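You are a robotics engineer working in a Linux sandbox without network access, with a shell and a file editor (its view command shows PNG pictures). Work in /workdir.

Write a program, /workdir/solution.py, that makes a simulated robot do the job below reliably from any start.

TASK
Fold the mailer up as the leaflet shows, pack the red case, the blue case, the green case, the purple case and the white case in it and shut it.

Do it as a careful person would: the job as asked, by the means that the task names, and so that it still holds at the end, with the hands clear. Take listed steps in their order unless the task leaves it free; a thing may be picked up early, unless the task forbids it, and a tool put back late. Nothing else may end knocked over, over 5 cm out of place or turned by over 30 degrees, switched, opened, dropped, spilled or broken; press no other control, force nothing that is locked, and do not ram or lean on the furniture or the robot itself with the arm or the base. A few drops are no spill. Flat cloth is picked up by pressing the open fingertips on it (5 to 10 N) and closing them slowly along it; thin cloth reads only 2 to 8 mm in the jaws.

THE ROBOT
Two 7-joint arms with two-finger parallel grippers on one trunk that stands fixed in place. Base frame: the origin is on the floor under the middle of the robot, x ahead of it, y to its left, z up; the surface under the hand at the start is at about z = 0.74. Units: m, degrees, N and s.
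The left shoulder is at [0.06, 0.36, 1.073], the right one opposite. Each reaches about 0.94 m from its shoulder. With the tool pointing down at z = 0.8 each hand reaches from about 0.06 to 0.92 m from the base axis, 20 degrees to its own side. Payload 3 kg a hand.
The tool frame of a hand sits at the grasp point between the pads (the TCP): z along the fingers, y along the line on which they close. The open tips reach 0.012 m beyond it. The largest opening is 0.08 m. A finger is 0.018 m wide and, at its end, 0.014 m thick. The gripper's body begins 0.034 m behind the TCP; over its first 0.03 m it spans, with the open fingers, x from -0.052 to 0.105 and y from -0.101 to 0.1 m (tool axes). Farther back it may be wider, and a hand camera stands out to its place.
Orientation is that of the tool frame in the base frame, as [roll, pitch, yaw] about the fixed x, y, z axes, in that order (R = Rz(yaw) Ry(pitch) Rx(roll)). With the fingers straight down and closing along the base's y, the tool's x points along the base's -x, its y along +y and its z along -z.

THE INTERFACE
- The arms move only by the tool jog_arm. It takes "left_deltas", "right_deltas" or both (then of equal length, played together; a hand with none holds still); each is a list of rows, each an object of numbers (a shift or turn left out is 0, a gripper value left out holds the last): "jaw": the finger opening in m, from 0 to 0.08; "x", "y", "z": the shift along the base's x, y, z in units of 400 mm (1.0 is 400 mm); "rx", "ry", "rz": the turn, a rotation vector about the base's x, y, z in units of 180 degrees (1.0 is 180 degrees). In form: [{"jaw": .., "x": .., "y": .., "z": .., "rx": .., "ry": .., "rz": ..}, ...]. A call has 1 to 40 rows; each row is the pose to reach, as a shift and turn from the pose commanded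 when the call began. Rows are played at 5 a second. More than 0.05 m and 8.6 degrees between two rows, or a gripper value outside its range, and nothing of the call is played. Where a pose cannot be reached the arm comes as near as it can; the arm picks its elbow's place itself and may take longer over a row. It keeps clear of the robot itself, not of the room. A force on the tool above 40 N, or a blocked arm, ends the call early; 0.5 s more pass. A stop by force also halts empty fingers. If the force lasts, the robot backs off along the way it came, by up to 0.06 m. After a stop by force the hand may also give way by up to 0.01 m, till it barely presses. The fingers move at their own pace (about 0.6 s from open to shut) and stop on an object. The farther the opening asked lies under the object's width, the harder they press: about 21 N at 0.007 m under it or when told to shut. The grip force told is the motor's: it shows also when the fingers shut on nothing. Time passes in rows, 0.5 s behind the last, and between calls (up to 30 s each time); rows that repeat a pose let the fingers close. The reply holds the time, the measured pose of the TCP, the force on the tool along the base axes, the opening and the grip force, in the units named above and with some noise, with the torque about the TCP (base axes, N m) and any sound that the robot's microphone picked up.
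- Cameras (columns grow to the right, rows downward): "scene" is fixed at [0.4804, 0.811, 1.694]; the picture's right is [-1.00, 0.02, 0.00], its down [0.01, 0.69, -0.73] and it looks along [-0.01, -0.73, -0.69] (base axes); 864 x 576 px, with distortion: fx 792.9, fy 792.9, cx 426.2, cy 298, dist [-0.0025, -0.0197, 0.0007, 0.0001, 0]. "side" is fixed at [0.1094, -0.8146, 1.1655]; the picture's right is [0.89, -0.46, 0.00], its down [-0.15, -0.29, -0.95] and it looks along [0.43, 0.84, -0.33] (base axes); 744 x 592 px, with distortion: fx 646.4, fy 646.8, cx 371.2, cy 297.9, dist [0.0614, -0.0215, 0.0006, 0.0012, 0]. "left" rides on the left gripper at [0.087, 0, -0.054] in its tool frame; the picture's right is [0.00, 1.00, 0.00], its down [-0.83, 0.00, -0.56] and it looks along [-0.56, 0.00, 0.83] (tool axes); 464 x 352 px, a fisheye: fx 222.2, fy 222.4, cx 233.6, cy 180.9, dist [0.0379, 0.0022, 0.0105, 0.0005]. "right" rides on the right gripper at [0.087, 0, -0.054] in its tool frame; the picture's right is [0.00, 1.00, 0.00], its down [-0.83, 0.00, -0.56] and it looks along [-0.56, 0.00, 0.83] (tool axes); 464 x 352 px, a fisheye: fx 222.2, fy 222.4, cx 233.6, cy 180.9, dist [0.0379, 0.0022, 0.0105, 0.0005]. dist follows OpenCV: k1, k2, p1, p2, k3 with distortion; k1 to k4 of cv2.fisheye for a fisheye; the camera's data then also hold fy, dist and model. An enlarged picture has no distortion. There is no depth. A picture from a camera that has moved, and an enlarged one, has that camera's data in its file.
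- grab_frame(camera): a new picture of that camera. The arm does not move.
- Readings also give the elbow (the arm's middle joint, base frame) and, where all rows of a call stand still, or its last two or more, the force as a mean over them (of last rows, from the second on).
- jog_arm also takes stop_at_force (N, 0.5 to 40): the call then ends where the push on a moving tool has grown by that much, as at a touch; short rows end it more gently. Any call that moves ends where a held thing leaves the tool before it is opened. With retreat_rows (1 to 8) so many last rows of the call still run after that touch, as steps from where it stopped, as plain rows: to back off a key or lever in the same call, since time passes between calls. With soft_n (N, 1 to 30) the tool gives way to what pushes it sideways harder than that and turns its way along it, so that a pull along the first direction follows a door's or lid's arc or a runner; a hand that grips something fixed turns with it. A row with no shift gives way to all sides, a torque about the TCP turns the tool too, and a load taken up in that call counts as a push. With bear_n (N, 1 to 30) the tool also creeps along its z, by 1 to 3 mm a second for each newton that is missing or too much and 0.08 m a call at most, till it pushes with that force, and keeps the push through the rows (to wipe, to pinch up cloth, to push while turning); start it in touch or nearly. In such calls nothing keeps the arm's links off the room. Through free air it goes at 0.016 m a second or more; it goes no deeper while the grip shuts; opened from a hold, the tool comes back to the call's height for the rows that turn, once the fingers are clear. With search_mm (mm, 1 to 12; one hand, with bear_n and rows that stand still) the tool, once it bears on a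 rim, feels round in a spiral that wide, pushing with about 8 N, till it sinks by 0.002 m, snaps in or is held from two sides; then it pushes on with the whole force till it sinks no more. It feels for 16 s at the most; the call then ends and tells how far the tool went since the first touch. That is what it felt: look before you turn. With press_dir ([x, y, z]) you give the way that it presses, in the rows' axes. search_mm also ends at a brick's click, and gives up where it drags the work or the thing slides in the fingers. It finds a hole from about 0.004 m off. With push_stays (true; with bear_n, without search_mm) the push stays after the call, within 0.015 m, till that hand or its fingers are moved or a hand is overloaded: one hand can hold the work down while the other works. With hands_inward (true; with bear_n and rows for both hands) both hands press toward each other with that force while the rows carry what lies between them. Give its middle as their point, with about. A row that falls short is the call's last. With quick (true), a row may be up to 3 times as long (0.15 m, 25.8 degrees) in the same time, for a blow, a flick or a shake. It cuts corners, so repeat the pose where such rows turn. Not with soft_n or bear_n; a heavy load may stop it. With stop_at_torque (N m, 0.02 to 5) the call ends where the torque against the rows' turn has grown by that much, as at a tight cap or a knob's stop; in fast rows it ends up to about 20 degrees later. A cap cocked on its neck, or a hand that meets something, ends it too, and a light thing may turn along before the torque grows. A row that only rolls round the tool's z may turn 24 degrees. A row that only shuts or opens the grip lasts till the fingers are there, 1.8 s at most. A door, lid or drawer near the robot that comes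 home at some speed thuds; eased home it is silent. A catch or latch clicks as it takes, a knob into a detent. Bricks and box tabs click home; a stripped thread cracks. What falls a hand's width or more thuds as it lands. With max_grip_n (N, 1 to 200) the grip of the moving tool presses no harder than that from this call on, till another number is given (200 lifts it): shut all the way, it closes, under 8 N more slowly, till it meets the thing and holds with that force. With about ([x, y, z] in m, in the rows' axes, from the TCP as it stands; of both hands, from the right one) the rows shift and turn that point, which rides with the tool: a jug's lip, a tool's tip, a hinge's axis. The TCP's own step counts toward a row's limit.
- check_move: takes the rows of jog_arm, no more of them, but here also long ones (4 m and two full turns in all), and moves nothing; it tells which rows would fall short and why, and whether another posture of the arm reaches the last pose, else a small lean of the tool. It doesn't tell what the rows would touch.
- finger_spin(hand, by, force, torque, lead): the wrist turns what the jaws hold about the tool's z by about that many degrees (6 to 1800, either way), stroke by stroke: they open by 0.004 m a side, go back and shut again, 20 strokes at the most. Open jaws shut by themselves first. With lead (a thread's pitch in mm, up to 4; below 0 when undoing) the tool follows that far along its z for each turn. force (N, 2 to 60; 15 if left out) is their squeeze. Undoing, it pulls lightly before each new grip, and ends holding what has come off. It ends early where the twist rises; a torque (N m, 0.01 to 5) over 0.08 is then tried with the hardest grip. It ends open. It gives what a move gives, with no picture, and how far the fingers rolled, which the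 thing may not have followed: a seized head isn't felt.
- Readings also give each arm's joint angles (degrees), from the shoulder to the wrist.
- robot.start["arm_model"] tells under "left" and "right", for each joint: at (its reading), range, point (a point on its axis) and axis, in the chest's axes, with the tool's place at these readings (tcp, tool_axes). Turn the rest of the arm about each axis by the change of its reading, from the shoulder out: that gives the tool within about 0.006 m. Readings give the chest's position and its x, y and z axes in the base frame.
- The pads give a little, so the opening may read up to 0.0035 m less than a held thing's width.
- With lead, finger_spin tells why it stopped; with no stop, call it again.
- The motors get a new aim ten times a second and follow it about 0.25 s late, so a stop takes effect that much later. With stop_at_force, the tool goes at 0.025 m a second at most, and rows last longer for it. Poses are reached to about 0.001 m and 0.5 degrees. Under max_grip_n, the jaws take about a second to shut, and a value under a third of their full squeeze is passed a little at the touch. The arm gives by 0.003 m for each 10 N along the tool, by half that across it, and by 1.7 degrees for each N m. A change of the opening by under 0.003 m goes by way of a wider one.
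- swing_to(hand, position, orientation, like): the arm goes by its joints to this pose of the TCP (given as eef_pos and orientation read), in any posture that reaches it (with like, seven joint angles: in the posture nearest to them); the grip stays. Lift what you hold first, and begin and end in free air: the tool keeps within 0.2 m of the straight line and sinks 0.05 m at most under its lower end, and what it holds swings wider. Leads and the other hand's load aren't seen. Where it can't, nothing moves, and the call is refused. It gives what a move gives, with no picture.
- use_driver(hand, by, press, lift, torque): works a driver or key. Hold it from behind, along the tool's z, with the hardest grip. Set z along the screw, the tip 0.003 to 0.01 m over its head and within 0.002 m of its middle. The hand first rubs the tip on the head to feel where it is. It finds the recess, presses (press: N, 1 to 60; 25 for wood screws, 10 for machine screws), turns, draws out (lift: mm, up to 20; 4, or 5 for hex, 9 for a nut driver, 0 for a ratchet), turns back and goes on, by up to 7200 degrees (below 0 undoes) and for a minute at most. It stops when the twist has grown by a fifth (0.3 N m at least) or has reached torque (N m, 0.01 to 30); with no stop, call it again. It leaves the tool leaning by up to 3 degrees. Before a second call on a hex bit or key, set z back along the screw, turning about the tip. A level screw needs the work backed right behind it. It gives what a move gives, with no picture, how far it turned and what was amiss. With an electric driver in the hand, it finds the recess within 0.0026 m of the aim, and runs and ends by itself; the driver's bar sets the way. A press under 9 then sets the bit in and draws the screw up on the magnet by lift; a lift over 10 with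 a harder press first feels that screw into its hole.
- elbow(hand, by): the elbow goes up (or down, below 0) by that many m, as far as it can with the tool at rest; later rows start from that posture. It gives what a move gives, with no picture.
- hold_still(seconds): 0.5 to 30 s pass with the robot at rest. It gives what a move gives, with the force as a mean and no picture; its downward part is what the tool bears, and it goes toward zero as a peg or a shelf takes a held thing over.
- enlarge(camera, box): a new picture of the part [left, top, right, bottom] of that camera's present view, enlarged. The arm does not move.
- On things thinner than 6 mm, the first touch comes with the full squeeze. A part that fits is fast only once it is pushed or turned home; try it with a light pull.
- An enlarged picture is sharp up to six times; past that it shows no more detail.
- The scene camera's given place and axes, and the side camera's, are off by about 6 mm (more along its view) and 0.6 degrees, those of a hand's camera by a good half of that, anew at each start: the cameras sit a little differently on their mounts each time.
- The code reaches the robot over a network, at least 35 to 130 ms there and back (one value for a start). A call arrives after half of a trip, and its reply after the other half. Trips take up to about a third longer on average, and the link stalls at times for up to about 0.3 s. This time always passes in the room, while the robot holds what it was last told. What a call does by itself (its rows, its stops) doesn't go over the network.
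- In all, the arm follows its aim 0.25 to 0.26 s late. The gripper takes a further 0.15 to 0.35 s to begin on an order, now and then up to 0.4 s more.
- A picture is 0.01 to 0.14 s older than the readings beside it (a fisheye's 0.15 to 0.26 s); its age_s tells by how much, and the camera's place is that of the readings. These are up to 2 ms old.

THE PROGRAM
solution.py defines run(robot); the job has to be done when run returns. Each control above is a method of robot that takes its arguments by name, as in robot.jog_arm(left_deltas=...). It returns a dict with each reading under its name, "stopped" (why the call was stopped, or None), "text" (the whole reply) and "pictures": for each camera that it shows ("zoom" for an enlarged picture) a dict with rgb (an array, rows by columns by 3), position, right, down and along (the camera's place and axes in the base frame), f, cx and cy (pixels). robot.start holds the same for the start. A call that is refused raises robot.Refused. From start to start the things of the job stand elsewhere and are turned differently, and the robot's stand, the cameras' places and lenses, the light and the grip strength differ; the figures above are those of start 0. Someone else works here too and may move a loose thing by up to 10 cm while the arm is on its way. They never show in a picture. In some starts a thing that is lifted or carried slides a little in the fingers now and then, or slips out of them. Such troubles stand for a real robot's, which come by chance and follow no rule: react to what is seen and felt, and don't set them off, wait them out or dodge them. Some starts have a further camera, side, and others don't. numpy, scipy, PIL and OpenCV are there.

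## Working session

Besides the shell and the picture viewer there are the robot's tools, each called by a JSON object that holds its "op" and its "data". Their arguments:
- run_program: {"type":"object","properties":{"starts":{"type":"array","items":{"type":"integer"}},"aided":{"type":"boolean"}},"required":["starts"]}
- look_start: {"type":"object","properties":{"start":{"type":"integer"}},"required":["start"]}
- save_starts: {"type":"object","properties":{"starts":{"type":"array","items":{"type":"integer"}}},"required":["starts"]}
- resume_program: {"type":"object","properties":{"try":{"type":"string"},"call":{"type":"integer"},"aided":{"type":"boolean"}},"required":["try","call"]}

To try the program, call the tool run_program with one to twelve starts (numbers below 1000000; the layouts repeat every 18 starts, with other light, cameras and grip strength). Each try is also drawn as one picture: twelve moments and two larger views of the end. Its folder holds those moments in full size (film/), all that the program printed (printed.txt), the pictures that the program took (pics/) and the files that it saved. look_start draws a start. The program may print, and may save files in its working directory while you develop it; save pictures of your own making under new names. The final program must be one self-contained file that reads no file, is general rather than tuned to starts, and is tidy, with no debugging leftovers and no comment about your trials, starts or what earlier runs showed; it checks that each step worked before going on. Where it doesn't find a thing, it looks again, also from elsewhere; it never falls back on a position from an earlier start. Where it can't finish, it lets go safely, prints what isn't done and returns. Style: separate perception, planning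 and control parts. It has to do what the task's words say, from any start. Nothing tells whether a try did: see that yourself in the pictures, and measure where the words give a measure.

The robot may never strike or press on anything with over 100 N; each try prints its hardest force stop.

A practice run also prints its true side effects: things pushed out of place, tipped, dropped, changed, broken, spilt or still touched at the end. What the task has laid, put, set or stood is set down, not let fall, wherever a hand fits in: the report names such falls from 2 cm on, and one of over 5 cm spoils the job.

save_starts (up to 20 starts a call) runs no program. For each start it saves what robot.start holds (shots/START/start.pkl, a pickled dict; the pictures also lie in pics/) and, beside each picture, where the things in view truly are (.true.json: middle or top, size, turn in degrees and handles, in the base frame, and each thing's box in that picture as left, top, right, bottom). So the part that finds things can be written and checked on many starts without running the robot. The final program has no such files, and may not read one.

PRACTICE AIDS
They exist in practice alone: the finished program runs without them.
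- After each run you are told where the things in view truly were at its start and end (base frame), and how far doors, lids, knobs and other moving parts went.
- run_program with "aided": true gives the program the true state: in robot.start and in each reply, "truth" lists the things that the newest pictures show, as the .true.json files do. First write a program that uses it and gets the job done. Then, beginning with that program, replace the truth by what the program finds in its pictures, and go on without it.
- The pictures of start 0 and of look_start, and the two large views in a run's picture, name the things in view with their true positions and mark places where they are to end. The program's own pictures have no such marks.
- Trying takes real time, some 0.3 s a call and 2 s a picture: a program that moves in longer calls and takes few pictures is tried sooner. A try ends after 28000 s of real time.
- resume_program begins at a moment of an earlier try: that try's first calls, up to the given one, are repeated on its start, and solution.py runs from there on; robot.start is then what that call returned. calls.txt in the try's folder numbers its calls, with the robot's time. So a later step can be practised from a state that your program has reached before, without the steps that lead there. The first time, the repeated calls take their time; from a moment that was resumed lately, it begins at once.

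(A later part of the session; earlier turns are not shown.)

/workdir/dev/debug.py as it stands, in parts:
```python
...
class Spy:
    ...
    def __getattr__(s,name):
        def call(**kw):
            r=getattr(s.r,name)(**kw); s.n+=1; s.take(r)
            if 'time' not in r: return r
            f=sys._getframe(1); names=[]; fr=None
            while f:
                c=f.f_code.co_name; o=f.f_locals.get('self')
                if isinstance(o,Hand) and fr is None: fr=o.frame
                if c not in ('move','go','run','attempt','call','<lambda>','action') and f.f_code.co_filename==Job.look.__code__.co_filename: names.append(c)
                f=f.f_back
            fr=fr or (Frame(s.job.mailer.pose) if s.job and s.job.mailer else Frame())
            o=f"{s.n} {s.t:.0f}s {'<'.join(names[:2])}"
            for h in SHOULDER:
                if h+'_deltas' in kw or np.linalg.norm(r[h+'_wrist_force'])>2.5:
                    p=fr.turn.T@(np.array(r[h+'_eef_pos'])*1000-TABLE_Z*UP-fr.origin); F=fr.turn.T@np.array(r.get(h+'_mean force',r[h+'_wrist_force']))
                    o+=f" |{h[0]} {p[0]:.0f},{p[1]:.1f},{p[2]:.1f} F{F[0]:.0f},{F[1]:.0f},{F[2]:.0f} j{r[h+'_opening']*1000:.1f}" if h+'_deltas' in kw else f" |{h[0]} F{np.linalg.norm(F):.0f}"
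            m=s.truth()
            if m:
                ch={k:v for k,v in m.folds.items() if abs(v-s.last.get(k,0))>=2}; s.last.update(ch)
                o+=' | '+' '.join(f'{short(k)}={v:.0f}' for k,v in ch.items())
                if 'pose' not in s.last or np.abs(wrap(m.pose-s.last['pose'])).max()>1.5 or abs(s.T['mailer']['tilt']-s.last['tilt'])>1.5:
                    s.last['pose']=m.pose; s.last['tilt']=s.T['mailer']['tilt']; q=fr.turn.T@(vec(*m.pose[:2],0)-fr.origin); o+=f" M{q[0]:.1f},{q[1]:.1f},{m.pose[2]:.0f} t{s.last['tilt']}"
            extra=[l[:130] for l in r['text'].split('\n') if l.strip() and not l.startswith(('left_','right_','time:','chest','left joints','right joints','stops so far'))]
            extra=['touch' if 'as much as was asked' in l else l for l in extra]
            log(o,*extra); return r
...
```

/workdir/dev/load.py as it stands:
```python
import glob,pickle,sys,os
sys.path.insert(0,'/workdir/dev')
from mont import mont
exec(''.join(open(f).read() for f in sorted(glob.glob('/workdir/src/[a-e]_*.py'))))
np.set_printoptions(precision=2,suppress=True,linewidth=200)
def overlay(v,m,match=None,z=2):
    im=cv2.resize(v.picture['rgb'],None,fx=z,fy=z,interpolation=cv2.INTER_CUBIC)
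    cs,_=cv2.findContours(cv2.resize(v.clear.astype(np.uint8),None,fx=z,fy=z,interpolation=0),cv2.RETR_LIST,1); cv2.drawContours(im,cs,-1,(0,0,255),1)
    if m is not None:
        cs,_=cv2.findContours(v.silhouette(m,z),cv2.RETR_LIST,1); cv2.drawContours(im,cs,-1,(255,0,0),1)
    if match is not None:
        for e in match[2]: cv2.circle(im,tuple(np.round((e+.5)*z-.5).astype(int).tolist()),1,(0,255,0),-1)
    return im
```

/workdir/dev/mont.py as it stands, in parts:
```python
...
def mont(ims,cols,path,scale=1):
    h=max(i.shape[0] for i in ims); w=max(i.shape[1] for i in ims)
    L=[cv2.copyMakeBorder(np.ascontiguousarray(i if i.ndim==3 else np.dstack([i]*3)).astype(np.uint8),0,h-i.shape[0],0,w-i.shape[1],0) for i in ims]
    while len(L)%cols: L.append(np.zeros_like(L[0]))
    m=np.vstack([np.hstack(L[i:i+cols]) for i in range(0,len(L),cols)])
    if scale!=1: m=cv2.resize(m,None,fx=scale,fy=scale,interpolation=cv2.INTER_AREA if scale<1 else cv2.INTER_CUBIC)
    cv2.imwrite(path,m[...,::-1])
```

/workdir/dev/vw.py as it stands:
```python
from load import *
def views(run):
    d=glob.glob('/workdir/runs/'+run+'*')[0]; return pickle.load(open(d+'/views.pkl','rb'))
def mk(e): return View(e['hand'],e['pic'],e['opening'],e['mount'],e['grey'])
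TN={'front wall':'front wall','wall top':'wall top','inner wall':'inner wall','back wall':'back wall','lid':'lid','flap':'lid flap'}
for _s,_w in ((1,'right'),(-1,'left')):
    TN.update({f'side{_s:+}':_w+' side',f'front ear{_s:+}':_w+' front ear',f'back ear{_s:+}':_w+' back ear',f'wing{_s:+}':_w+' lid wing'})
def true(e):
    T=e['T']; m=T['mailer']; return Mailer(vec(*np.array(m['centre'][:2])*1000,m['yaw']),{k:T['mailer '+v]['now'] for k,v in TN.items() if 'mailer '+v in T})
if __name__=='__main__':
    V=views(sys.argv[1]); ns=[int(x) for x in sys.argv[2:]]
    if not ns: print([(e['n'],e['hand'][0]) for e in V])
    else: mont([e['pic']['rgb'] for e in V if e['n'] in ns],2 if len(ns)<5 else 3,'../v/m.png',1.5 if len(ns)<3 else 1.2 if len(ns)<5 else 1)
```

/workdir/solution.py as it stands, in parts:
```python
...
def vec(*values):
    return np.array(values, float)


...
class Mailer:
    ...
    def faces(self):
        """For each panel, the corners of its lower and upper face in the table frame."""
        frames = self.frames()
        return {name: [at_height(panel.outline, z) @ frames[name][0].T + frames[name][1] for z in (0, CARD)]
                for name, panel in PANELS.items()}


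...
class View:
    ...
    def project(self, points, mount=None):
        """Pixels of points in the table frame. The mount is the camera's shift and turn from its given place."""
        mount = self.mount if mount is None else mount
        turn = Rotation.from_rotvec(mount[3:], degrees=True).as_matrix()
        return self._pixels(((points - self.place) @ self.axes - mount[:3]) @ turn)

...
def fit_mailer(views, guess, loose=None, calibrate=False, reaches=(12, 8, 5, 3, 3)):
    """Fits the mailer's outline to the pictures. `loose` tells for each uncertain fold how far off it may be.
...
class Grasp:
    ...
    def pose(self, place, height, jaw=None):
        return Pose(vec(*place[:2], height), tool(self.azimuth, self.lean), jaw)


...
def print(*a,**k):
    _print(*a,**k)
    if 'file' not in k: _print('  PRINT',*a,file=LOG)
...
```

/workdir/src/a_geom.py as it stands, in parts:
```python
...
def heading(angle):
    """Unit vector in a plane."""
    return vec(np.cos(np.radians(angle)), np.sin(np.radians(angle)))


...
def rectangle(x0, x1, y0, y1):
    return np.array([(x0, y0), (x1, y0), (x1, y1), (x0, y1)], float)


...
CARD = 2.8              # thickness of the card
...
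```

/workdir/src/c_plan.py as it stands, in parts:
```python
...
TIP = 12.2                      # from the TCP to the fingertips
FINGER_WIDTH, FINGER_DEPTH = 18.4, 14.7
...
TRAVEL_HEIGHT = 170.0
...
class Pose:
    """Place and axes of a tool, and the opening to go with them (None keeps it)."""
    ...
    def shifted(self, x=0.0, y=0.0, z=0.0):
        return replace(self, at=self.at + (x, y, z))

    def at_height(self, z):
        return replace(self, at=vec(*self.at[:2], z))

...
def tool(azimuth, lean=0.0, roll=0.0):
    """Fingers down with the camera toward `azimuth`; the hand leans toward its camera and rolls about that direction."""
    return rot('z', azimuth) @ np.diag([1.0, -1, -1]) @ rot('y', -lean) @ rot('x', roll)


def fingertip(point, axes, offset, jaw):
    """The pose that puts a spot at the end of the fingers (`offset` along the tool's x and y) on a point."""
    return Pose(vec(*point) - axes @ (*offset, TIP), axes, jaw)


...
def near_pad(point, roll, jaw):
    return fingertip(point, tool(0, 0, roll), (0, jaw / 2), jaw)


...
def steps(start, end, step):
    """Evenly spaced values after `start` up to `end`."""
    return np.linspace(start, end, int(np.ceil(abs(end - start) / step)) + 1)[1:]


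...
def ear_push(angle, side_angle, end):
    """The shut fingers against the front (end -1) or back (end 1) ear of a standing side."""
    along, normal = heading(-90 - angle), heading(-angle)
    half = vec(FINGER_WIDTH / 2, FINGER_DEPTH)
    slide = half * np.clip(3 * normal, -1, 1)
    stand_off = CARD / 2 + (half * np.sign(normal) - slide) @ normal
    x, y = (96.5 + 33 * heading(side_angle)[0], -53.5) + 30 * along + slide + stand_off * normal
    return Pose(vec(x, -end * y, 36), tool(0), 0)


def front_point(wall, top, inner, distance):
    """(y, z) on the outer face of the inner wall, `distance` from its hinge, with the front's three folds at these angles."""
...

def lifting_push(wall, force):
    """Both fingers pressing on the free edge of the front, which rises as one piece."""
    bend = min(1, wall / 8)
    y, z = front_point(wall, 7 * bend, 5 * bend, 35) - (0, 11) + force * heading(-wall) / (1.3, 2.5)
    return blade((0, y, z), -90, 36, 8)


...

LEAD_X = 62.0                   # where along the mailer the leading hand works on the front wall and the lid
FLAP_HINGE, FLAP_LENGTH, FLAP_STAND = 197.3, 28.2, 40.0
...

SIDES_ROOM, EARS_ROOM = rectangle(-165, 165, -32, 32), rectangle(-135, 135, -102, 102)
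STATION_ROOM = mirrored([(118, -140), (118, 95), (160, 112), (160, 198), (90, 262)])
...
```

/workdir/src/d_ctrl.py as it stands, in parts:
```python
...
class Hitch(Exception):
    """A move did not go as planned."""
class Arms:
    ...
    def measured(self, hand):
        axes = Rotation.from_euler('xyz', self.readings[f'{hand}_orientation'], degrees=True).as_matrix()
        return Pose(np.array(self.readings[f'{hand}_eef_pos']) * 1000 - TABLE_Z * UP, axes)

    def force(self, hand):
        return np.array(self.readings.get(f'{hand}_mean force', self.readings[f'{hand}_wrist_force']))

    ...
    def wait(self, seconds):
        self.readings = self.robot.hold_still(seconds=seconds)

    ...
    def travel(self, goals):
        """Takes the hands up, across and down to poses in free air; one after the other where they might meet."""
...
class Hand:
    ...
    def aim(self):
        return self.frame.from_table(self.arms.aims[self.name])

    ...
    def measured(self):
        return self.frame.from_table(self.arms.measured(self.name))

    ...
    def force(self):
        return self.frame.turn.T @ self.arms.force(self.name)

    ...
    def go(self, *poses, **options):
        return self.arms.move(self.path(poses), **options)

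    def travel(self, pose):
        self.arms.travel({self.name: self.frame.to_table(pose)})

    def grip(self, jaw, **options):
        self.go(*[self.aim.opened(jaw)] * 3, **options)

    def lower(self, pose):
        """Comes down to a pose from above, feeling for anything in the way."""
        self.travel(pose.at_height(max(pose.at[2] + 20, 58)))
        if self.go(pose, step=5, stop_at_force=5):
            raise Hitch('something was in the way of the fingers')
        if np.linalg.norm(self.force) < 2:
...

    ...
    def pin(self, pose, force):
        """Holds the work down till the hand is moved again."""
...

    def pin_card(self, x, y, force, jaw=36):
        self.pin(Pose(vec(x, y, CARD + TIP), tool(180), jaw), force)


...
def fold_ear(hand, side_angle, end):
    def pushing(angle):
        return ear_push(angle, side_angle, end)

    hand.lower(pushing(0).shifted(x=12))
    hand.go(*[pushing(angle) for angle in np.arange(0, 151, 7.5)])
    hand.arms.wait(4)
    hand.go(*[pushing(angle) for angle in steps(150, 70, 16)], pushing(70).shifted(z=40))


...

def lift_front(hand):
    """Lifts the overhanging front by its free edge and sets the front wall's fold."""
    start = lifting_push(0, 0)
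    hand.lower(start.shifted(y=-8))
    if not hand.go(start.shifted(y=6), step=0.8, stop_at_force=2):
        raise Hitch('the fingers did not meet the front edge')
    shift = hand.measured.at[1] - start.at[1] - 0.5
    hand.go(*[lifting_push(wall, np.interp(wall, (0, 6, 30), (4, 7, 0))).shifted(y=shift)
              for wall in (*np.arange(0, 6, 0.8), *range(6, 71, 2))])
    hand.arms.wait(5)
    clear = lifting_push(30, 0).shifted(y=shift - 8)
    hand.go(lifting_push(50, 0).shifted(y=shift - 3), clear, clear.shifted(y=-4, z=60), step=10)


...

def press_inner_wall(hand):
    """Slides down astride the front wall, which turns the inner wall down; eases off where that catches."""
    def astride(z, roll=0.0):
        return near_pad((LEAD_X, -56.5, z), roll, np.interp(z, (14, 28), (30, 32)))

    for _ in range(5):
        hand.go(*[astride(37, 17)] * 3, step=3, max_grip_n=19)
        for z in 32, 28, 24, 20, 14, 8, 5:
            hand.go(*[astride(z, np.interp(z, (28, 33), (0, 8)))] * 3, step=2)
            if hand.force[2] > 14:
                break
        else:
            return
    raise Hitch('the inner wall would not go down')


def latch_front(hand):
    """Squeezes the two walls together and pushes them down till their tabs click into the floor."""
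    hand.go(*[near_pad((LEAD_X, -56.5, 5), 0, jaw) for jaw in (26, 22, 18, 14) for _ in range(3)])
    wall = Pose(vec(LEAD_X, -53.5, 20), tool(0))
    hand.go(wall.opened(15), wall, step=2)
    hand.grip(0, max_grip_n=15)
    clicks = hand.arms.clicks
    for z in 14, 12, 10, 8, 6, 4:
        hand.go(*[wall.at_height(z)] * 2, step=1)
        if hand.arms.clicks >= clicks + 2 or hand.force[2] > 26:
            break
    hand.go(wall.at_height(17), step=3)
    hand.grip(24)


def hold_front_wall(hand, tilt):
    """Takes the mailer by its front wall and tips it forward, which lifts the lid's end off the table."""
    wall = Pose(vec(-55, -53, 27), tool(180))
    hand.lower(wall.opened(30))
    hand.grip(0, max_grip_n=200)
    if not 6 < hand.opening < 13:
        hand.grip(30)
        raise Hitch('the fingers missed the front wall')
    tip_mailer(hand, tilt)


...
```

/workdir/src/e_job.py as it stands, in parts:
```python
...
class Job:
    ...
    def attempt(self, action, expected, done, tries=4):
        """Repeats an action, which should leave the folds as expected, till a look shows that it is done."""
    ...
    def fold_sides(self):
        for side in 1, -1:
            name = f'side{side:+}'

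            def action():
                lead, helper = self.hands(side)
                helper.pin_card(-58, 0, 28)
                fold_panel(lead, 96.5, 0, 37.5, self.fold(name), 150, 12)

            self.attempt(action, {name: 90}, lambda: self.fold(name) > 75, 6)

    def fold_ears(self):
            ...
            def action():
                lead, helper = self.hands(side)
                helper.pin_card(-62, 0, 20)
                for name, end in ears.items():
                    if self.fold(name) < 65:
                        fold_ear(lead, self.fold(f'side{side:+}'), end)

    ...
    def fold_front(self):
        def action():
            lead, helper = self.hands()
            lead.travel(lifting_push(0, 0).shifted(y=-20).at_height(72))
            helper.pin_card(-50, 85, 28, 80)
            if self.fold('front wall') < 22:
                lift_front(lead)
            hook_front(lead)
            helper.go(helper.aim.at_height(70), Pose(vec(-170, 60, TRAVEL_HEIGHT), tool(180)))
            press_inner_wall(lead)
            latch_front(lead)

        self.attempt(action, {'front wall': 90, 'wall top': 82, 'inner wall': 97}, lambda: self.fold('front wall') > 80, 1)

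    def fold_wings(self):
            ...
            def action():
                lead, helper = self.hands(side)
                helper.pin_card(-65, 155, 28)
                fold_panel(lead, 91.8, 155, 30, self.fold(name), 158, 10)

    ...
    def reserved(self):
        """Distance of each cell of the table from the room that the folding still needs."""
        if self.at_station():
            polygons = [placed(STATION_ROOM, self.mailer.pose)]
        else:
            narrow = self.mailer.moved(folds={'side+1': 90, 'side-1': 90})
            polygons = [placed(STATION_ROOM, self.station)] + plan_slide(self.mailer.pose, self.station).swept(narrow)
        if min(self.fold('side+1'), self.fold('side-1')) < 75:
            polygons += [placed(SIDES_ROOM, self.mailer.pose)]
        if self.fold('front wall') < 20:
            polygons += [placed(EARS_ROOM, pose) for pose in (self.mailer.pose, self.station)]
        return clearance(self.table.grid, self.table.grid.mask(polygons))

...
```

```bash
cd /workdir && ./lg 058_start4 4 | head -34;  ./lg 058_start0 4 'xxx' | head -40; ./lg 058_start3 4 xxx| tail -9; ./lg 058_start13 4 xxx | tail -9; grep -h -B4 -A2 'passed its\|PRINT' runs/058_start4/log.txt | head -30 | cut -c1-200
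```

```text
== 058_start4
#### 4 folding and latching the front wall (call 125, 309 s)
128 322s lower<touch |r -51,84.2,19.2 F-0,-0,-0 j79.9 | 
129 324s touch<pin |r -51,84.6,15.5 F-0,-1,1 j79.9 |  touch
130 325s pin<pin_card |r -50,85.6,15.0 F-6,-7,24 j79.9 |  M0.4,1.4,-86 t0
132 332s lower<lift_front |l 1,-156.3,-1.0 F-1,1,-0 j35.9 |r F30 | 
133 336s lift_front<fold_front |l 1,-142.9,-0.5 F-1,-0,-0 j35.9 |r F29 |  touch
134 345s lift_front<fold_front |l 1,-87.1,76.3 F1,-3,-0 j36.0 |r F27 | fw=64 wt=9 iw=7 s+=81 fe+=84 M2.2,3.5,-87 t0
135 346s lift_front<fold_front |l 1,-84.3,77.1 F1,-2,-1 j36.0 |r F27 | fw=67
136 351s wait<lift_front |r F27 | 
137 355s lift_front<fold_front |l 1,-139.5,106.3 F-0,0,1 j35.9 |r F29 | fw=37 wt=1 iw=1
139 361s lower<hook_front |l 63,-166.3,49.4 F0,-1,1 j27.5 |r F29 | 
140 362s hook_front<fold_front |l 63,-112.6,71.3 F0,-1,-1 j27.4 |r F30 | fw=64 wt=4 iw=3
141 364s hook_front<fold_front |l 62,-95.4,77.4 F1,-2,-1 j27.7 |r F29 | fw=76 fe-=87
142 366s hook_front<fold_front |l 62,-78.6,78.4 F1,-2,2 j27.7 |r F28 | fw=90 fe-=90
143 368s hook_front<fold_front |l 62,-67.3,75.6 F3,-4,4 j27.5 |r F29 | fw=93 wt=14 iw=11 fe-=112
144 370s hook_front<fold_front |l 62,-57.5,69.1 F2,-1,6 j27.5 |r F28 | wt=32 s-=80 fe-=120
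145 372s hook_front<fold_front |l 62,-52.6,62.8 F6,-10,16 j26.6 |r F27 | wt=44 fe-=107
146 373s hook_front<fold_front |l 62,-49.2,53.6 F4,-4,16 j27.8 |r F27 | wt=64 iw=16 fe-=105
147 375s fold_front |l F15 |r -168,58.4,161.7 F0,0,0 j80.0 | fe+=105
148 377s press_inner_wall<fold_front |l 62,-42.2,54.4 F0,-0,4 j32.0 | wt=60 iw=10 fe+=99 s-=82 fe-=99 M2.7,14.5,-87 t0
149 379s press_inner_wall<fold_front |l 61,-38.5,50.3 F0,2,9 j31.7 | fw=89 wt=82 iw=12 s+=87 s-=87 M0.6,16.4,-87 t0
150 380s press_inner_wall<fold_front |l 62,-37.5,45.2 F1,-0,13 j31.7 | wt=98 iw=16 s+=91 fe+=93 s-=91 fe-=94
151 382s press_inner_wall<fold_front |l 61,-37.5,42.5 F1,2,15 j32.2 | iw=25
152 384s press_inner_wall<fold_front |l 62,-43.6,54.1 F0,-0,2 j31.7 | fw=74 wt=75 iw=12 s+=87 fe+=88 s-=88 fe-=88 M1.2,22.5,-88 t0
153 386s press_inner_wall<fold_front |l 62,-39.9,49.2 F1,0,6 j32.0 | wt=94 iw=15 s+=90 s-=90
154 387s press_inner_wall<fold_front |l 62,-37.8,49.7 F4,-5,30 j31.4 | wt=91 iw=22 fe+=92 fe-=92
155 389s press_inner_wall<fold_front |l 62,-43.2,54.3 F0,-0,2 j31.7 | fw=70 wt=77 iw=13 s+=87 fe+=87 s-=88 fe-=87 M2.1,24.5,-88 t0
156 391s press_inner_wall<fold_front |l 62,-39.7,49.3 F1,0,10 j31.5 | wt=95 iw=16 s+=90 s-=90
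157 393s press_inner_wall<fold_front |l 62,-38.3,50.6 F7,-5,34 j31.0 | wt=93 iw=20
158 395s press_inner_wall<fold_front |l 63,-43.8,54.3 F0,-0,2 j31.6 | fw=66 wt=79 iw=13 s+=87 s-=88 M2.0,27.5,-88 t0
159 397s press_inner_wall<fold_front |l 63,-39.9,49.6 F-1,1,10 j32.0 | wt=95 iw=16 s+=90 s-=90
160 398s press_inner_wall<fold_front |l 62,-37.8,50.8 F4,-3,34 j31.4 | wt=92 iw=22
161 400s press_inner_wall<fold_front |l 62,-43.4,53.8 F0,-0,2 j31.7 | wt=80 iw=14 s+=87 s-=88
== 058_start0
#### 4 folding and latching the front wall (call 125, 310 s)
126 317s travel<travel |l -288,35.9,199.8 F1,-0,-1 j79.7 |r -1,-166.9,72.0 F-1,-0,-1 j35.9 | 
127 320s travel<travel |l -49,85.6,58.6 F0,-1,0 j79.7 | 
128 322s lower<touch |l -50,85.6,19.3 F-1,-0,-0 j79.7 | 
129 324s touch<pin |l -50,85.4,15.3 F-1,-0,0 j79.7 |  touch
130 326s pin<pin_card |l -50,86.3,15.0 F-6,-5,24 j79.1 | 
131 329s travel<travel |l F28 |r -1,-155.7,57.2 F-1,1,0 j35.9 | 
132 332s lower<lift_front |l F27 |r -0,-154.3,0.1 F0,-0,0 j35.9 | 
133 336s lift_front<fold_front |l F29 |r -0,-142.6,-0.1 F-0,0,-0 j35.9 |  touch
134 345s lift_front<fold_front |l F30 |r -0,-87.5,76.8 F0,-2,-2 j35.8 | fw=64 wt=8 iw=7 M2.5,3.8,-91 t0
135 346s lift_front<fold_front |l F30 |r -1,-84.8,77.6 F2,-1,1 j35.8 | fw=66 fe-=84
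136 351s wait<lift_front |l F29 |r F2 | 
137 355s lift_front<fold_front |l F29 |r -0,-140.2,106.6 F0,1,0 j35.9 | fw=36 wt=1 iw=1
138 359s travel<travel |l F29 |r 62,-167.3,69.5 F0,-0,-0 j27.7 | 
139 361s lower<hook_front |l F29 |r 62,-166.5,49.2 F0,0,-0 j27.7 | 
140 363s hook_front<fold_front |l F27 |r 62,-113.5,71.4 F1,-0,-1 j27.2 | fw=62 wt=4 iw=4
141 364s hook_front<fold_front |l F28 |r 62,-95.3,77.3 F-0,-2,1 j27.4 | fw=76 fe+=86
142 366s hook_front<fold_front |l F28 |r 62,-79.1,78.4 F-1,-3,-1 j27.4 | fw=89 fe+=89
143 368s hook_front<fold_front |l F28 |r 62,-66.7,75.8 F2,-4,2 j27.1 | fw=93 wt=14 iw=10 fe+=108
144 370s hook_front<fold_front |l F28 |r 62,-57.1,69.5 F2,-3,5 j27.3 | wt=31 s+=81 fe+=114
145 372s hook_front<fold_front |l F28 |r 62,-51.7,61.4 F3,-6,11 j26.7 | wt=50 fe+=98
146 374s hook_front<fold_front |l F28 |r 61,-48.4,53.0 F2,-1,14 j27.7 | wt=68 iw=13 fe+=103
147 375s fold_front |l -170,59.1,162.9 F1,1,-1 j79.7 |r F13 | s+=83 fe-=103
148 377s press_inner_wall<fold_front |r 61,-43.1,54.4 F0,-0,3 j31.5 | wt=63 iw=7 fe+=98 fe-=98 M2.2,12.8,-91 t0
149 379s press_inner_wall<fold_front |r 61,-39.7,49.3 F0,-0,9 j31.9 | wt=84 iw=9 s+=88 s-=88
150 380s press_inner_wall<fold_front |r 61,-37.8,44.0 F0,-1,14 j31.6 | wt=98 iw=19 s+=91 fe+=95 s-=91 fe-=95
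151 382s press_inner_wall<fold_front |r 61,-37.3,41.7 F1,1,12 j31.9 | iw=24
152 384s press_inner_wall<fold_front |r 62,-38.1,35.2 F0,2,8 j32.1 | fw=91 iw=33 fe+=92 fe-=92 M3.3,9.8,-92 t0
153 385s press_inner_wall<fold_front |r 62,-40.1,28.1 F-1,-2,7 j31.1 | iw=36 M3.5,2.8,-93 t0
154 387s press_inner_wall<fold_front |r 62,-39.9,21.4 F-1,-1,6 j31.1 | iw=43 fe+=90 fe-=90
155 389s press_inner_wall<fold_front |r 62,-40.3,17.9 F-0,-1,3 j31.6 | iw=45
156 391s latch_front<fold_front |r 63,-44.8,17.4 F-0,0,-0 j23.9 | fw=56 wt=74 iw=33 s+=87 fe+=85 s-=87 fe-=85 M3.2,13.8,-91 t1 stopped in row 6 (right hand): the held thing left the tool; th
157 393s latch_front<fold_front |r 62,-49.8,17.7 F0,0,0 j22.7 | fw=53 wt=71 iw=38 M2.3,9.8,-91 t1
158 394s latch_front<fold_front |r 63,-53.7,20.2 F-1,0,0 j22.6 | fw=51 M2.4,5.8,-91 t2
159 395s grip<latch_front |r 63,-53.7,20.3 F0,-0,0 j22.6 | 
160 397s latch_front<fold_front |r 62,-53.4,14.8 F-1,0,2 j22.5 |  M2.4,6.8,-91 t0
161 398s latch_front<fold_front |r 62,-53.4,14.6 F1,-2,8 j22.6 | 
162 400s latch_front<fold_front |r 62,-53.4,14.6 F2,-2,12 j22.6 | 
163 401s latch_front<fold_front |r 62,-53.4,14.5 F4,-5,23 j22.6 | 
97 256s travel<travel |l F28 |r -2,-155.9,57.6 F0,-0,0 j36.0 | 
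98 259s lower<lift_front |l F27 |r -1,-154.0,-0.3 F-0,-0,-0 j36.0 | 
99 263s lift_front<fold_front |l F28 |r -1,-142.6,-0.7 F1,1,0 j36.0 |  touch
100 270s lift_front<fold_front |l F28 |r -0,-111.6,64.1 F-1,-2,-0 j36.2 | fw=43 wt=9 iw=7 M1.8,3.6,-89 t0 right hand out of reach, approached as far as the arm can: row 32 (row 32: the arm w
101 271s lift_front<fold_front |l F27 |r -0,-111.6,64.1 F-1,-3,0 j36.2 |  right hand out of reach, approached as far as the arm can: row 1 (row 1: the arm would meet the other arm; short by 
  PRINT Looking again: a pose was out of reach
102 273s travel<views |l -129,42.2,164.4 F-0,-0,-0 j80.0 | fw=19 wt=1 iw=1 M1.0,28.6,-89 t0
103 278s travel<views |r 131,41.7,168.7 F0,0,-0 j79.8 | 
  FIT 2v matched 0.96 cpu 1.6 err [-0.5  0.3  0.4] fw=19/19 wt=8/1 iw=8/1
106 275s pin<pin_card |l -49,86.4,14.9 F-5,-6,23 j79.9 |  M1.6,2.3,-90 t0
107 278s travel<travel |l F29 |r -0,-154.6,54.5 F1,-0,-1 j36.8 | 
108 281s lower<lift_front |l F29 |r 0,-154.5,-1.3 F-0,-0,-1 j36.8 | 
109 285s lift_front<fold_front |l F28 |r -0,-141.2,-1.5 F0,-2,-1 j36.8 |  touch
110 293s lift_front<fold_front |l F28 |r -0,-99.4,69.5 F-3,-2,0 j36.9 | fw=53 wt=10 iw=8 M2.6,5.3,-90 t0 right hand out of reach, approached as far as the arm can: row 36 (row 36: the arm wo
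111 294s lift_front<fold_front |l F28 |r -0,-99.4,69.5 F-2,-2,0 j36.9 |  right hand out of reach, approached as far as the arm can: row 1 (row 1: the arm would meet the other arm; short by 0
  PRINT Looking again: a pose was out of reach
112 298s travel<views |l -130,42.2,159.9 F-0,-0,-0 j79.9 |r 130,43.1,169.5 F-0,-0,-0 j80.1 |  M0.6,29.3,-90 t0
  FIT 2v matched 0.91 cpu 3.6 err [-0.5  0.3 -0.1] s+=89/82 s-=88/81 fw=20/53 wt=14/10 iw=-8/8
64 164s wait<fold_ear |l F20 |r F7 | 
65 166s fold_ear<fold_ears |l F21 |r 78,-80.0,76.6 F0,-0,0 j0.0 | s+=87 fe+=54
66 169s travel<travel |l F20 |r 119,82.9,57.4 F1,-0,-1 j0.0 | 
67 170s lower<fold_ear |l F20 |r 119,84.5,35.6 F-0,-0,0 j0.0 | 
68 174s fold_ear<fold_ears |l F4 |r 80,81.6,35.7 F-1,-1,0 j0.0 | be+=25 M-22.2,-4.0,-87 t0 stopped in row 13 (left hand): the force on the tool passed its limit at 40 N (the readings are from after th
  PRINT Looking again: stopped in row 13 (left hand): the force on the tool passed its limit at 40 N (the readings are from after the stop); the commanded pose is now the measured one
69 176s travel<views |l -134,42.8,174.1 F-0,0,-0 j80.0 |r 133,44.8,166.9 F0,-0,-0 j79.5 | 
  FIT 2v matched 0.86 cpu 1.9 err [-0.1  0.1  0.1] fe+=56/54 be+=25/25
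--
107 270s wait<fold_ear |r F19 | 
108 273s fold_ear<fold_ears |l 76,-78.7,76.8 F1,1,-0 j0.0 |r F19 | s-=85 fe-=82
109 276s travel<travel |l 118,85.4,58.8 F0,0,-0 j0.0 |r F19 | 
110 278s lower<fold_ear |l 117,84.6,44.9 F1,-1,2 j0.0 |r F21 | s-=79 be-=-7 touch
  PRINT Looking again: something was in the way of the fingers
111 281s travel<views |l -130,50.6,170.3 F0,-0,0 j80.2 |r 131,34.3,165.5 F0,0,-0 j79.7 | be-=-10
  FIT 2v matched 0.94 cpu 2.1 err [-0.3  0.  -1. ] s-=88/80 fe-=76/82 be-=-11/-10
--
160 398s press_inner_wall<fold_front |l 62,-37.8,50.8 F4,-3,34 j31.4 | wt=92 iw=22
161 400s press_inner_wall<fold_front |l 62,-43.4,53.8 F0,-0,2 j31.7 | wt=80 iw=14 s+=87 s-=88
162 402s press_inner_wall<fold_front |l 62,-39.9,49.6 F-1,0,11 j32.0 | fw=63 wt=96 iw=16 s+=90 s-=90
163 404s press_inner_wall<fold_front |l 62,-38.0,50.8 F4,-4,33 j31.3 | wt=92 iw=22 fe+=90 fe-=90
  PRINT Looking again: the inner wall would not go down
164 406s travel<views |l -132,51.9,169.8 F-0,-0,-0 j79.8 |r 130,35.3,162.7 F-0,-0,-0 j80.0 | fw=52 wt=54 iw=9 s+=87 fe+=84 s-=87 fe-=85 M-0.4,37.4,-90 t0
  FIT 2v matched 0.99 cpu 4.3 err [ 0.4 -0.3 -0.2] fw=50/52 wt=66/54 iw=-0/9
  CASES  green:[742. 135.] m0.86 e3.6 a-1
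#### FAILED it did not work in 1 tries
  PRINT FAILED it did not work in 1 tries
  TRUE fw=52 wt=54 iw=9 bw=-0 l=-0 f=-0 s+=87 fe+=84 be+=82 w+=0 s-=87 fe-=85 be-=83 w-=0 | r[-221.   91.   13.] b[-170.  280.   13.] g[-71. 271.  13.] p[246. -33.  13.] w[189. 284.  13.]
```

```bash
cd /workdir && for r in 031 035; do echo == $r; awk '/^def run/,0' runs/${r}_start4/solution.py | cut -c1-200; cut -c1-175 runs/${r}_start4/log.txt | sed 's/lbe=89//; s/rbe=86//'; done; cd dev; cat > t7.py <<'E'
from vw import *
V=views('058_start13'); print([(e['n'],e['hand'][0]) for e in V])
E_=[e for e in V if e['n']<100][-2:]
ims=[]
for e in E_:
    v=mk(e); m=true(E_[1]); f=fit_mailer([mk(x) for x in E_],m); m=f.mailer; print(m.folds)
    z=5; im=cv2.resize(v.picture['rgb'],None,fx=z,fy=z,interpolation=cv2.INTER_CUBIC)
    for n,fs in m.faces().items():
        if 'side' in n or 'ear' in n:
            for face in fs: cv2.polylines(im,[np.round((v.project(face)+.5)*z).astype(np.int32)],True,(255,0,0),1)
    c=(v.project(vec(*m.pose[:2],10))*z).astype(int); ims.append(im[c[1]-480:c[1]+300,c[0]-330:c[0]+330])
mont(ims,2,'../v/m.png',1)
E
python3 t7.py
```

```text
== 031
def run(robot):
    b=B(robot); b.frame(); b.st('start'); x=62
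    def O(y,z,J=28,rho=10):
        Q=rot('x',rho); return (np.array([x,y,z])+Q@np.array([0,J/2,12.2]),Q@slab(1),J)
    fl(b,'left'); b.go(left=((-120,40,130),slab(-1)))
    b.go(right=[O(-57.5,38,32,15)]*3,step=3,max_grip_n=19); b.st('lift',['right']); b.sync('right')
    for z,J,rho in ((28,32,0),(21,31,0),(14,30,0),(8,30,0),(5,30,0)):
        if b.go(right=[O(-56.5,z,J or 10,rho)[:2]+(J,)]*3,step=2): break
        b.st('down z%d J%d'%(z,J),['right']); log(b.r['right_grasp_force'])
    b.snap('p','side',(50,-50,30),200)
    for z,J,rho in ((5,26,0),(5,22,0),(5,18,0),(5,14,0),(5,0,0),(5,0,0),(5,0,5)):
        if b.go(right=[O(-56.5,z,J or 11,rho)[:2]+(J,)]*4,step=2): break
        b.st('shut z%d J%d'%(z,J),['right']); log(b.r['right_grasp_force'])
    b.snap('p','side',(50,-50,30),200)
    b.go(right=[(None,None,20)]*3); b.st('open',['right'])
    b.snap('p','side',(0,0,30),300); b.pic('l','left')
start t=252 |l [-50.3  84.   15.2] F[-2.2  0.8  2.4] j79.8 |r [ 62.1 -41.6  44.5] F[ 0.6 -5.9 12.8] j32.0 |M[0. 0. 1.] -76.0 t0 | fw=91 iw=21  ls=92 rfe=99 rs=89 wt=85
lift t=256 |r [ 62.  -44.5  50.1] F[ 2.2 -0.3  2.8] j32.1 |M[-0.5  6.3  1. ] -76.0 t0 | fw=81 iw=15  lfe=93 ls=85  rfe=88 rs=85 wt=82
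down z28 J32 t=258 |r [ 61.7 -40.1  41.9] F[0.  1.3 5.8] j31.8 |M[-0.5  6.3  1. ] -76.0 t0 | fw=86 iw=25  lfe=94 ls=92  rfe=90 rs=90 wt=94
1.0
down z21 J31 t=260 |r [ 61.5 -40.7  35.7] F[-0.4  0.2  8.1] j32.0 |M[-0.5  6.3  1. ] -76.0 t0 | fw=87 iw=38  lfe=92 ls=92  rfe=89 rs=89 wt=93
0.6
down z14 J30 t=262 |r [ 62.1 -42.   27.1] F[-0.2  0.9  6.3] j30.5 |M[-0.5  2.2  1. ] -76.0 t0 | fw=88 iw=41  lfe=90 ls=90  rfe=89 rs=90 wt=98
2.6
down z8 J30 t=263 |r [ 61.9 -42.6  20.7] F[ 0.1 -0.5  5.7] j30.8 |M[0.2 1.  1. ] -76.0 t0 | fw=89 iw=47  ls=90  rfe=89 rs=90 wt=98
2.3
down z5 J30 t=265 |r [ 62.  -43.4  17. ] F[ 0.4 -0.8  3.8] j30.8 |M[0. 0. 1.] -77.0 t0 | fw=89 iw=48  lfe=90 ls=90  rfe=89 rs=90 wt=98
3.2
shut z5 J26 t=266 |r [ 62.3 -45.   15.4] F[0.1 0.2 1.4] j27.3 |M[0. 0. 1.] -76.0 t0 | fw=89 iw=54  lfe=90 ls=90  rfe=89 rs=90 wt=98
5.6
shut z5 J22 t=268 |r [ 62.  -47.2  15.5] F[-0.3  0.3  1.6] j24.5 |M[-0.2 -1.   1. ] -76.0 t0 | fw=88 iw=59  lfe=89 ls=90  rfe=89 rs=90 wt=97
10.8
shut z5 J18 t=269 |r [ 61.3 -49.1  16.1] F[ 0.1 -1.9  0.8] j20.0 |M[-1.2 -0.7  2. ] -76.0 t0 | fw=88 iw=80  lfe=89 ls=88  rfe=89 rs=88 wt=84
12.1
shut z5 J14 t=271 |r [ 61.6 -50.5  16. ] F[ 0.2 -1.1  1.1] j15.6 |M[-1.   0.2  2. ] -76.0 t0 | fw=89 iw=96  lfe=89 ls=87  rfe=89 rs=87 wt=74
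6.2
shut z5 J0 t=272 |r [ 61.9 -51.9  15.6] F[-0.2  0.  -0.3] j9.4 |M[-0.7  1.2  2. ] -76.0 t0 | fw=90 iw=109  lfe=90 ls=88  rfe=90 rs=88 wt=71
18.9
shut z5 J0 t=274 |r [ 61.9 -51.8  15.6] F[-0.3 -0.2 -0.3] j9.4 |M[-0.7  1.2  2. ] -76.0 t0 | fw=90 iw=109  lfe=90 ls=88  rfe=90 rs=88 wt=71
18.2
shut z5 J0 t=275 |r [ 62.5 -53.8  16.1] F[-0.   0.6 -0.2] j9.4 |M[0. 0. 7.] -76.0 t5 | fw=90 iw=109  lfe=90 ls=88  rfe=90 rs=88 wt=71
18.1
open t=277 |r [ 62.5 -53.9  16.1] F[0.6 0.2 0.4] j19.8 |M[ 0.5 -2.2  2. ] -77.0 t0 | fw=89 iw=103  lfe=89 ls=88  rfe=89 rs=88 wt=75
== 035
def run(robot):
    b=B(robot); b.frame(); b.st('start'); x=62; R=slab(1)
    b.go(right=[((62,-53.5,16),R,15)]*3+[((62,-53.5,20),R,15)],step=10); b.st('up',['right'])
    b.go(right=[((62,-53.5,20),R,0)]*5,max_grip_n=15); b.st('sq',['right']); log(b.r['right_grasp_force'])
    for z in (14,12,10,8,6,4):
        b.go(right=[((62,-53.5,z),R)]*2,step=1); b.st('press',['right'])
        if b.force('right')[2]>30: break
    b.snap('p','side',(0,-50,30),300)
    b.go(right=[((62,-53.5,16),R)]+[((62,-53.5,16),R,24)]*3+[((62,-53.5,90),R)],step=10); b.st('up',['right'])
    b.go(right=[((0,-42,65),slab(1),0)]*4+[((0,-42,54),slab(1))])
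    for z in (47,43,40):
        b.go(right=[((0,-42,z),slab(1))]*2,step=1); b.st('press',['right'])
        if b.force('right')[2]>25: break
    b.go(right=((0,-42,90),slab(1)),step=10); b.st('up',['right'])
    b.still(5); b.st('wait',['right'])
    b.snap('p','side',(0,0,30),300); b.pic('l','left')
start t=274 |l [-118.1   38.6  133.5] F[-0.8  0.6 -0.9] j79.6 |r [ 62.5 -53.7  15.7] F[ 0.4  0.2 -0.3] j9.2 |M[0. 0. 2.] -76.0 t0 | fw=90 iw=110  ls=88  rfe=90 rs=
up t=276 |r [ 62.4 -53.   19.8] F[ 0.  -0.4  0.3] j15.9 |M[-0.7 -2.9  2. ] -76.0 t0 | fw=89 iw=98  ls=87 rbe=85 rfe=89 rs=88 wt=72
sq t=278 |r [ 62.3 -53.1  19.7] F[-0.8 -0.6  1.1] j9.4 |M[-1.   0.2  2. ] -76.0 t0 | fw=90 iw=109  ls=88 rbe=85 rfe=90 rs=88 wt=71
15.5
press t=280 |r [ 62.  -52.3  19.2] F[ 0.9 -3.  12.5] j9.4 |M[-1.9  0.5  2. ] -76.0 t0 | fw=90 iw=108  ls=88 rbe=85 rfe=90 rs=88 wt=73
press t=281 |r [ 62.  -52.3  18.7] F[ 2.6 -4.  14.3] j9.2 |M[-1.9  0.5  1. ] -76.0 t0 | fw=90 iw=104  ls=88 rbe=85 rfe=90 rs=88 wt=77
   ! ['heard: click, click']
press t=282 |r [ 61.8 -52.4  18.3] F[ 2.2 -3.4 17.6] j9.2 |M[-1.9  0.5  1. ] -76.0 t0 | fw=90 iw=100  ls=88 rbe=85 rfe=90 rs=88 wt=80
press t=283 |r [ 61.8 -52.1  16.6] F[ 0.1 -5.2 19.1] j9.3 |M[-1.9  0.5  1. ] -76.0 t0 | fw=90 iw=100  ls=88 rbe=85 rfe=90 rs=88 wt=80
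press t=285 |r [ 61.6 -52.2  15.1] F[ 2.7 -6.5 21. ] j9.2 |M[-1.7  1.5  1. ] -76.0 t0 | fw=90 iw=100  ls=88 rbe=85 rfe=90 rs=88 wt=80
press t=286 |r [ 61.6 -51.9  15. ] F[ 2.  -9.4 27.6] j9.2 |M[-1.7  1.5  1. ] -76.0 t0 | fw=90 iw=100  ls=88 rbe=85 rfe=90 rs=88 wt=80
up t=290 |r [ 61.6 -52.5  90. ] F[-0.6  0.2 -0.2] j24.1 |M[-1.7  1.5  1. ] -75.0 t0 | fw=89 iw=99  ls=88 rbe=85 rfe=89 rs=88 wt=80
press t=294 |r [ -0.1 -41.4  51.4] F[ 1.5 -0.2 10. ] j0.0 |M[-2.4  2.7  1. ] -75.0 t0 | fw=89 iw=99  ls=88 rbe=85 rfe=90 rs=88 wt=80
press t=295 |r [ -0.1 -40.6  50.6] F[ 2.7 -2.5 17.6] j0.0 |M[-2.4  2.7  1. ] -75.0 t0 | fw=90 iw=97  ls=88 rbe=85 rfe=91 rs=88 wt=82
press t=296 |r [ -0.2 -40.4  50.3] F[ 2.7 -2.8 21.4] j0.0 |M[-2.4  2.7  1. ] -75.0 t0 | fw=91 iw=96  ls=88 rbe=85 rfe=91 rs=88 wt=83
up t=298 |r [  0.8 -42.2  90.2] F[0.4 0.8 0.7] j0.0 |M[-2.7  1.7  2. ] -75.0 t0 | fw=89 iw=95  ls=88 rbe=85 rfe=89 rs=88 wt=83
wait t=304 |r [  0.4 -42.2  90.1] F[ 0.1 -0.1 -0.5] j0.0 |M[-2.7  1.7  2. ] -75.0 t0 | fw=89 iw=95  ls=88 rbe=85 rfe=89 rs=88 wt=83
[(2, 'l'), (3, 'r'), (5, 'l'), (6, 'r'), (8, 'l'), (9, 'r'), (11, 'l'), (37, 'l'), (38, 'r'), (57, 'l'), (58, 'r'), (66, 'l'), (67, 'r'), (83, 'l'), (84, 'r'), (100, 'l'), (101, 'r'), (113, 'l'), (114, 'r')]
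{'front wall': 0.0, 'wall top': -0.0, 'inner wall': -0.0, 'back wall': 0.0, 'lid': 0.1, 'side+1': 83.2, 'front ear+1': 79.3, 'back ear+1': 83.0, 'wing+1': -0.0, 'side-1': 84.7, 'front ear-1': -7.5, 'back ear-1': -7.5, 'wing-1': 0.0}
{'front wall': 0.0, 'wall top': -0.0, 'inner wall': -0.0, 'back wall': 0.0, 'lid': 0.1, 'side+1': 83.2, 'front ear+1': 79.3, 'back ear+1': 83.0, 'wing+1': -0.0, 'side-1': 84.7, 'front ear-1': -7.5, 'back ear-1': -7.5, 'wing-1': 0.0}
```

View /workdir/v/m.png

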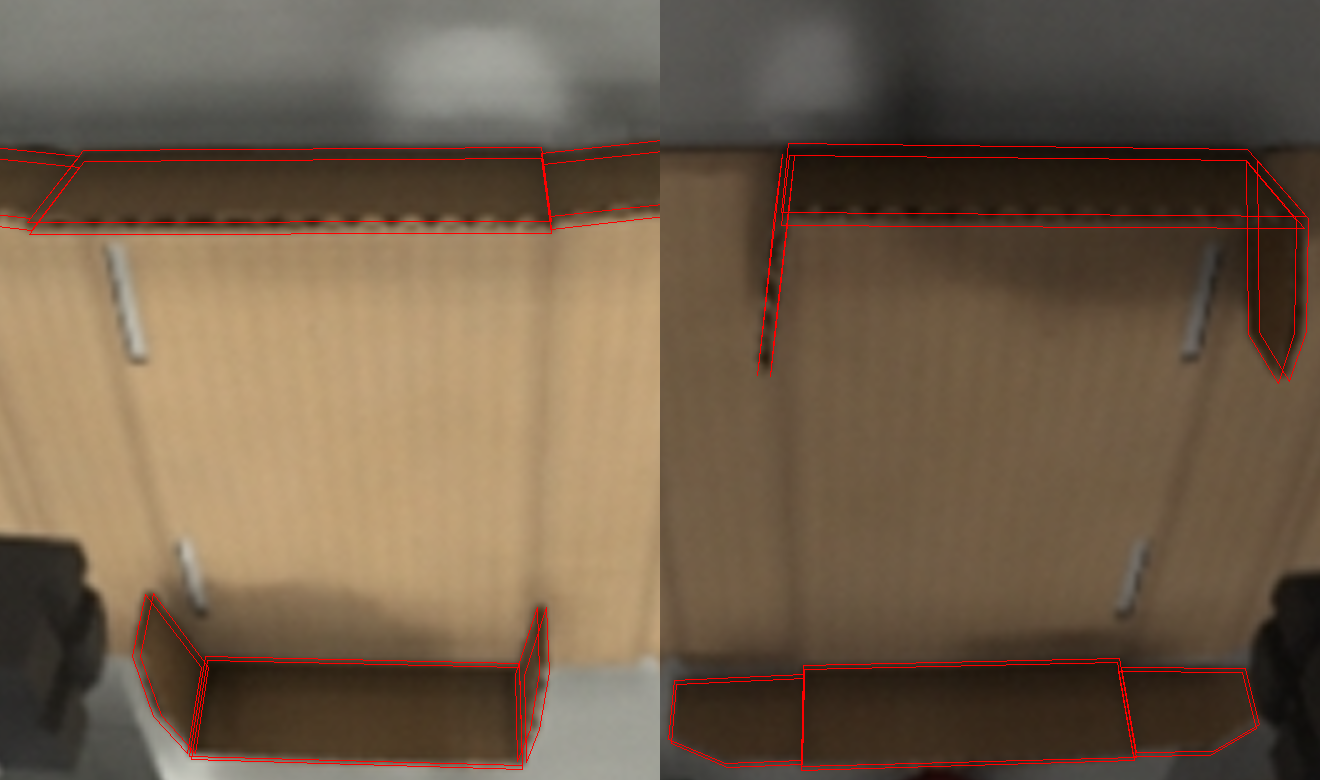

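```bash
cd /workdir && cat > dev/ed.py <<'E'
B,C,D,J,A='src/b_see.py','src/c_plan.py','src/d_ctrl.py','src/e_job.py','src/a_geom.py'
def sub(f,a,b):
    s=open(f).read(); assert s.count(a)==1,(f,s.count(a),a); open(f,'w').write(s.replace(a,b))
def between(f,a,b,new):
    """replace from a up to (not including) b"""
    s=open(f).read(); assert s.count(a)==1,(f,s.count(a),a); i=s.index(a); j=s.index(b,i+1) if b else len(s); open(f,'w').write(s[:i]+new+s[j:])
E
python3 - <<'E'
exec(open('dev/ed.py').read())
between(C,'def lifting_push(','LEAD_X = 62','''def front_push(wall, top, inner, force=0.0):
    """The back of the far finger against the front, near its free edge, pressing along the front wall with that force."""
    upright = wall + top + inner > 90
    point = front_point(wall, top, inner, 26) + (2, 0) if upright else front_point(wall, top, inner, 37) + (1, -11)
    return fingertip((LEAD_X, *point + force * heading(-wall) / (1.3, 2.5)), tool(0, 0, np.interp(wall, (0, 60), (15, 10))), (0, -27), 28)


''')
sub(C,"return Pose(vec(x, -end * y, 36), tool(0), 0)","return fingertip((x, -end * y, 24), tool(0, 5), (0, 0), 0)")
sub(C,"rectangle(-135, 135, -102, 102)","rectangle(-142, 142, -102, 102)")
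sub(D,"hand.lower(pushing(0).shifted(x=12))","hand.lower(pushing(0).shifted(x=19))")
sub(D,"""        self.pin(Pose(vec(x, y, CARD + TIP), tool(180), jaw), force)""",
"""        \"\"\"The hand leans outward, away from the working one.\"\"\"
        self.pin(fingertip((x, y, CARD), tool(180, 10), (FINGER_WIDTH / 2, 0), jaw), force)""")
between(D,'def lift_front(','def press_inner_wall(','''def raise_front(hand, wall, top, inner):
    """Stands the overhanging front up from these folds and brings it over the ears, with a finger on either side of the wall."""
    start = front_push(wall, top, inner)
    hand.lower(start.shifted(y=-12))
    if wall < 10:
        if not hand.go(start.shifted(y=6), step=0.8, stop_at_force=2):
            raise Hitch('the finger did not meet the front edge')
        shift, wall = hand.measured.at[1] - start.at[1] - 0.5, 36
        hand.go(*[front_push(fold, top + min(fold, 7), inner + min(fold, 5), np.interp(fold, (0, 6, 36), (4, 7, 0))).shifted(y=shift)
                  for fold in (*np.arange(0, 6, 0.8), *range(6, wall + 1, 2))])
    hand.go(*[front_push(fold, top + 8, inner + 5) for fold in steps(wall, 88, 3)])
    hand.arms.wait(5)
    for a in steps(top+8,86,20): hand.go(*[front_push(90, fold, inner + 6) for fold in steps(a-(78-top)/len(steps(top+8,86,20)), a, 3)])


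''')
between(D,'def latch_front(','def hold_front_wall(','''def squeeze_front(hand):
    """Brings the inner wall up against the front wall."""
    for jaw in (26, 22, 18, 14): hand.go(*[near_pad((LEAD_X, -55, 5), 0, jaw)]*3)
    hand.go(*[Pose(vec(LEAD_X, -51, 20), tool(0), jaw) for jaw in (15, None)], step=2)
    hand.grip(0, max_grip_n=15)
    if not 7 < hand.opening < 12:
        raise Hitch('the inner wall did not come up against the front wall')


def latch_front(hand):
    """Pushes the squeezed walls down till their tabs click into the floor."""
    wall, clicks = hand.aim, hand.arms.clicks
    for z in 14, 12, 10, 8, 6, 4:
        hand.go(*[wall.at_height(z)] * 2, step=1)
        if hand.arms.clicks >= clicks + 2 or hand.force[2] > 26:
            break
    hand.go(wall.at_height(17), step=3)
    hand.grip(24)


''')
sub(D,"near_pad((LEAD_X, -56.5, z), roll,","near_pad((LEAD_X, -55, z), roll,")
sub(J,"helper.pin_card(-58, 0, 28)","helper.pin_card(-66, 0, 28)")
sub(J,"helper.pin_card(-62, 0, 20)","helper.pin_card(-68, 0, 20)")
sub(J,"helper.pin_card(-65, 155, 28)","helper.pin_card(-68, 155, 28)")
between(J,"            lead.travel(lifting_push","            latch_front(lead)","""            helper.pin_card(-66, 85, 28, 80)
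            raise_front(lead, *map(self.fold, ('front wall', 'wall top', 'inner wall')))
            press_inner_wall(lead)
            squeeze_front(lead)
            helper.go(helper.aim.at_height(70), Pose(vec(-170, 60, TRAVEL_HEIGHT), tool(180)))
""")
sub(J,"lambda: self.fold('front wall') > 80, 1)","lambda: self.fold('front wall') > 80, 2)")
sub(J,"""            self.attempt(action, {name: 90}, lambda: self.fold(name) > 75, 6)""","""            self.attempt(action, {name: 86, f'front ear{side:+}': -11, f'back ear{side:+}': -11}, lambda: self.fold(name) > 76, 6)""")
sub(J,"self.fold('side-1')) < 75","self.fold('side-1')) <= 76")
sub('dev/debug.py',"""else f" |{h[0]} F{np.linalg.norm(F):.0f}\"""","""else f" |{h[0]} y{p[1]:.1f} F{np.linalg.norm(F):.0f}\"""")
sub('dev/debug.py',"extra=[l[:130] for l","extra=[l.replace('out of reach, approached as far as the arm can','OOR').replace('the force on the tool passed its limit','passed its').replace('(the readings are from after the stop); the commanded pose is now the measured one','')[:130] for l")
E
sed -i 's/out of reach|/out of reach|OOR|/' lg; ./mk dev 8
```

```text
(no output)
```

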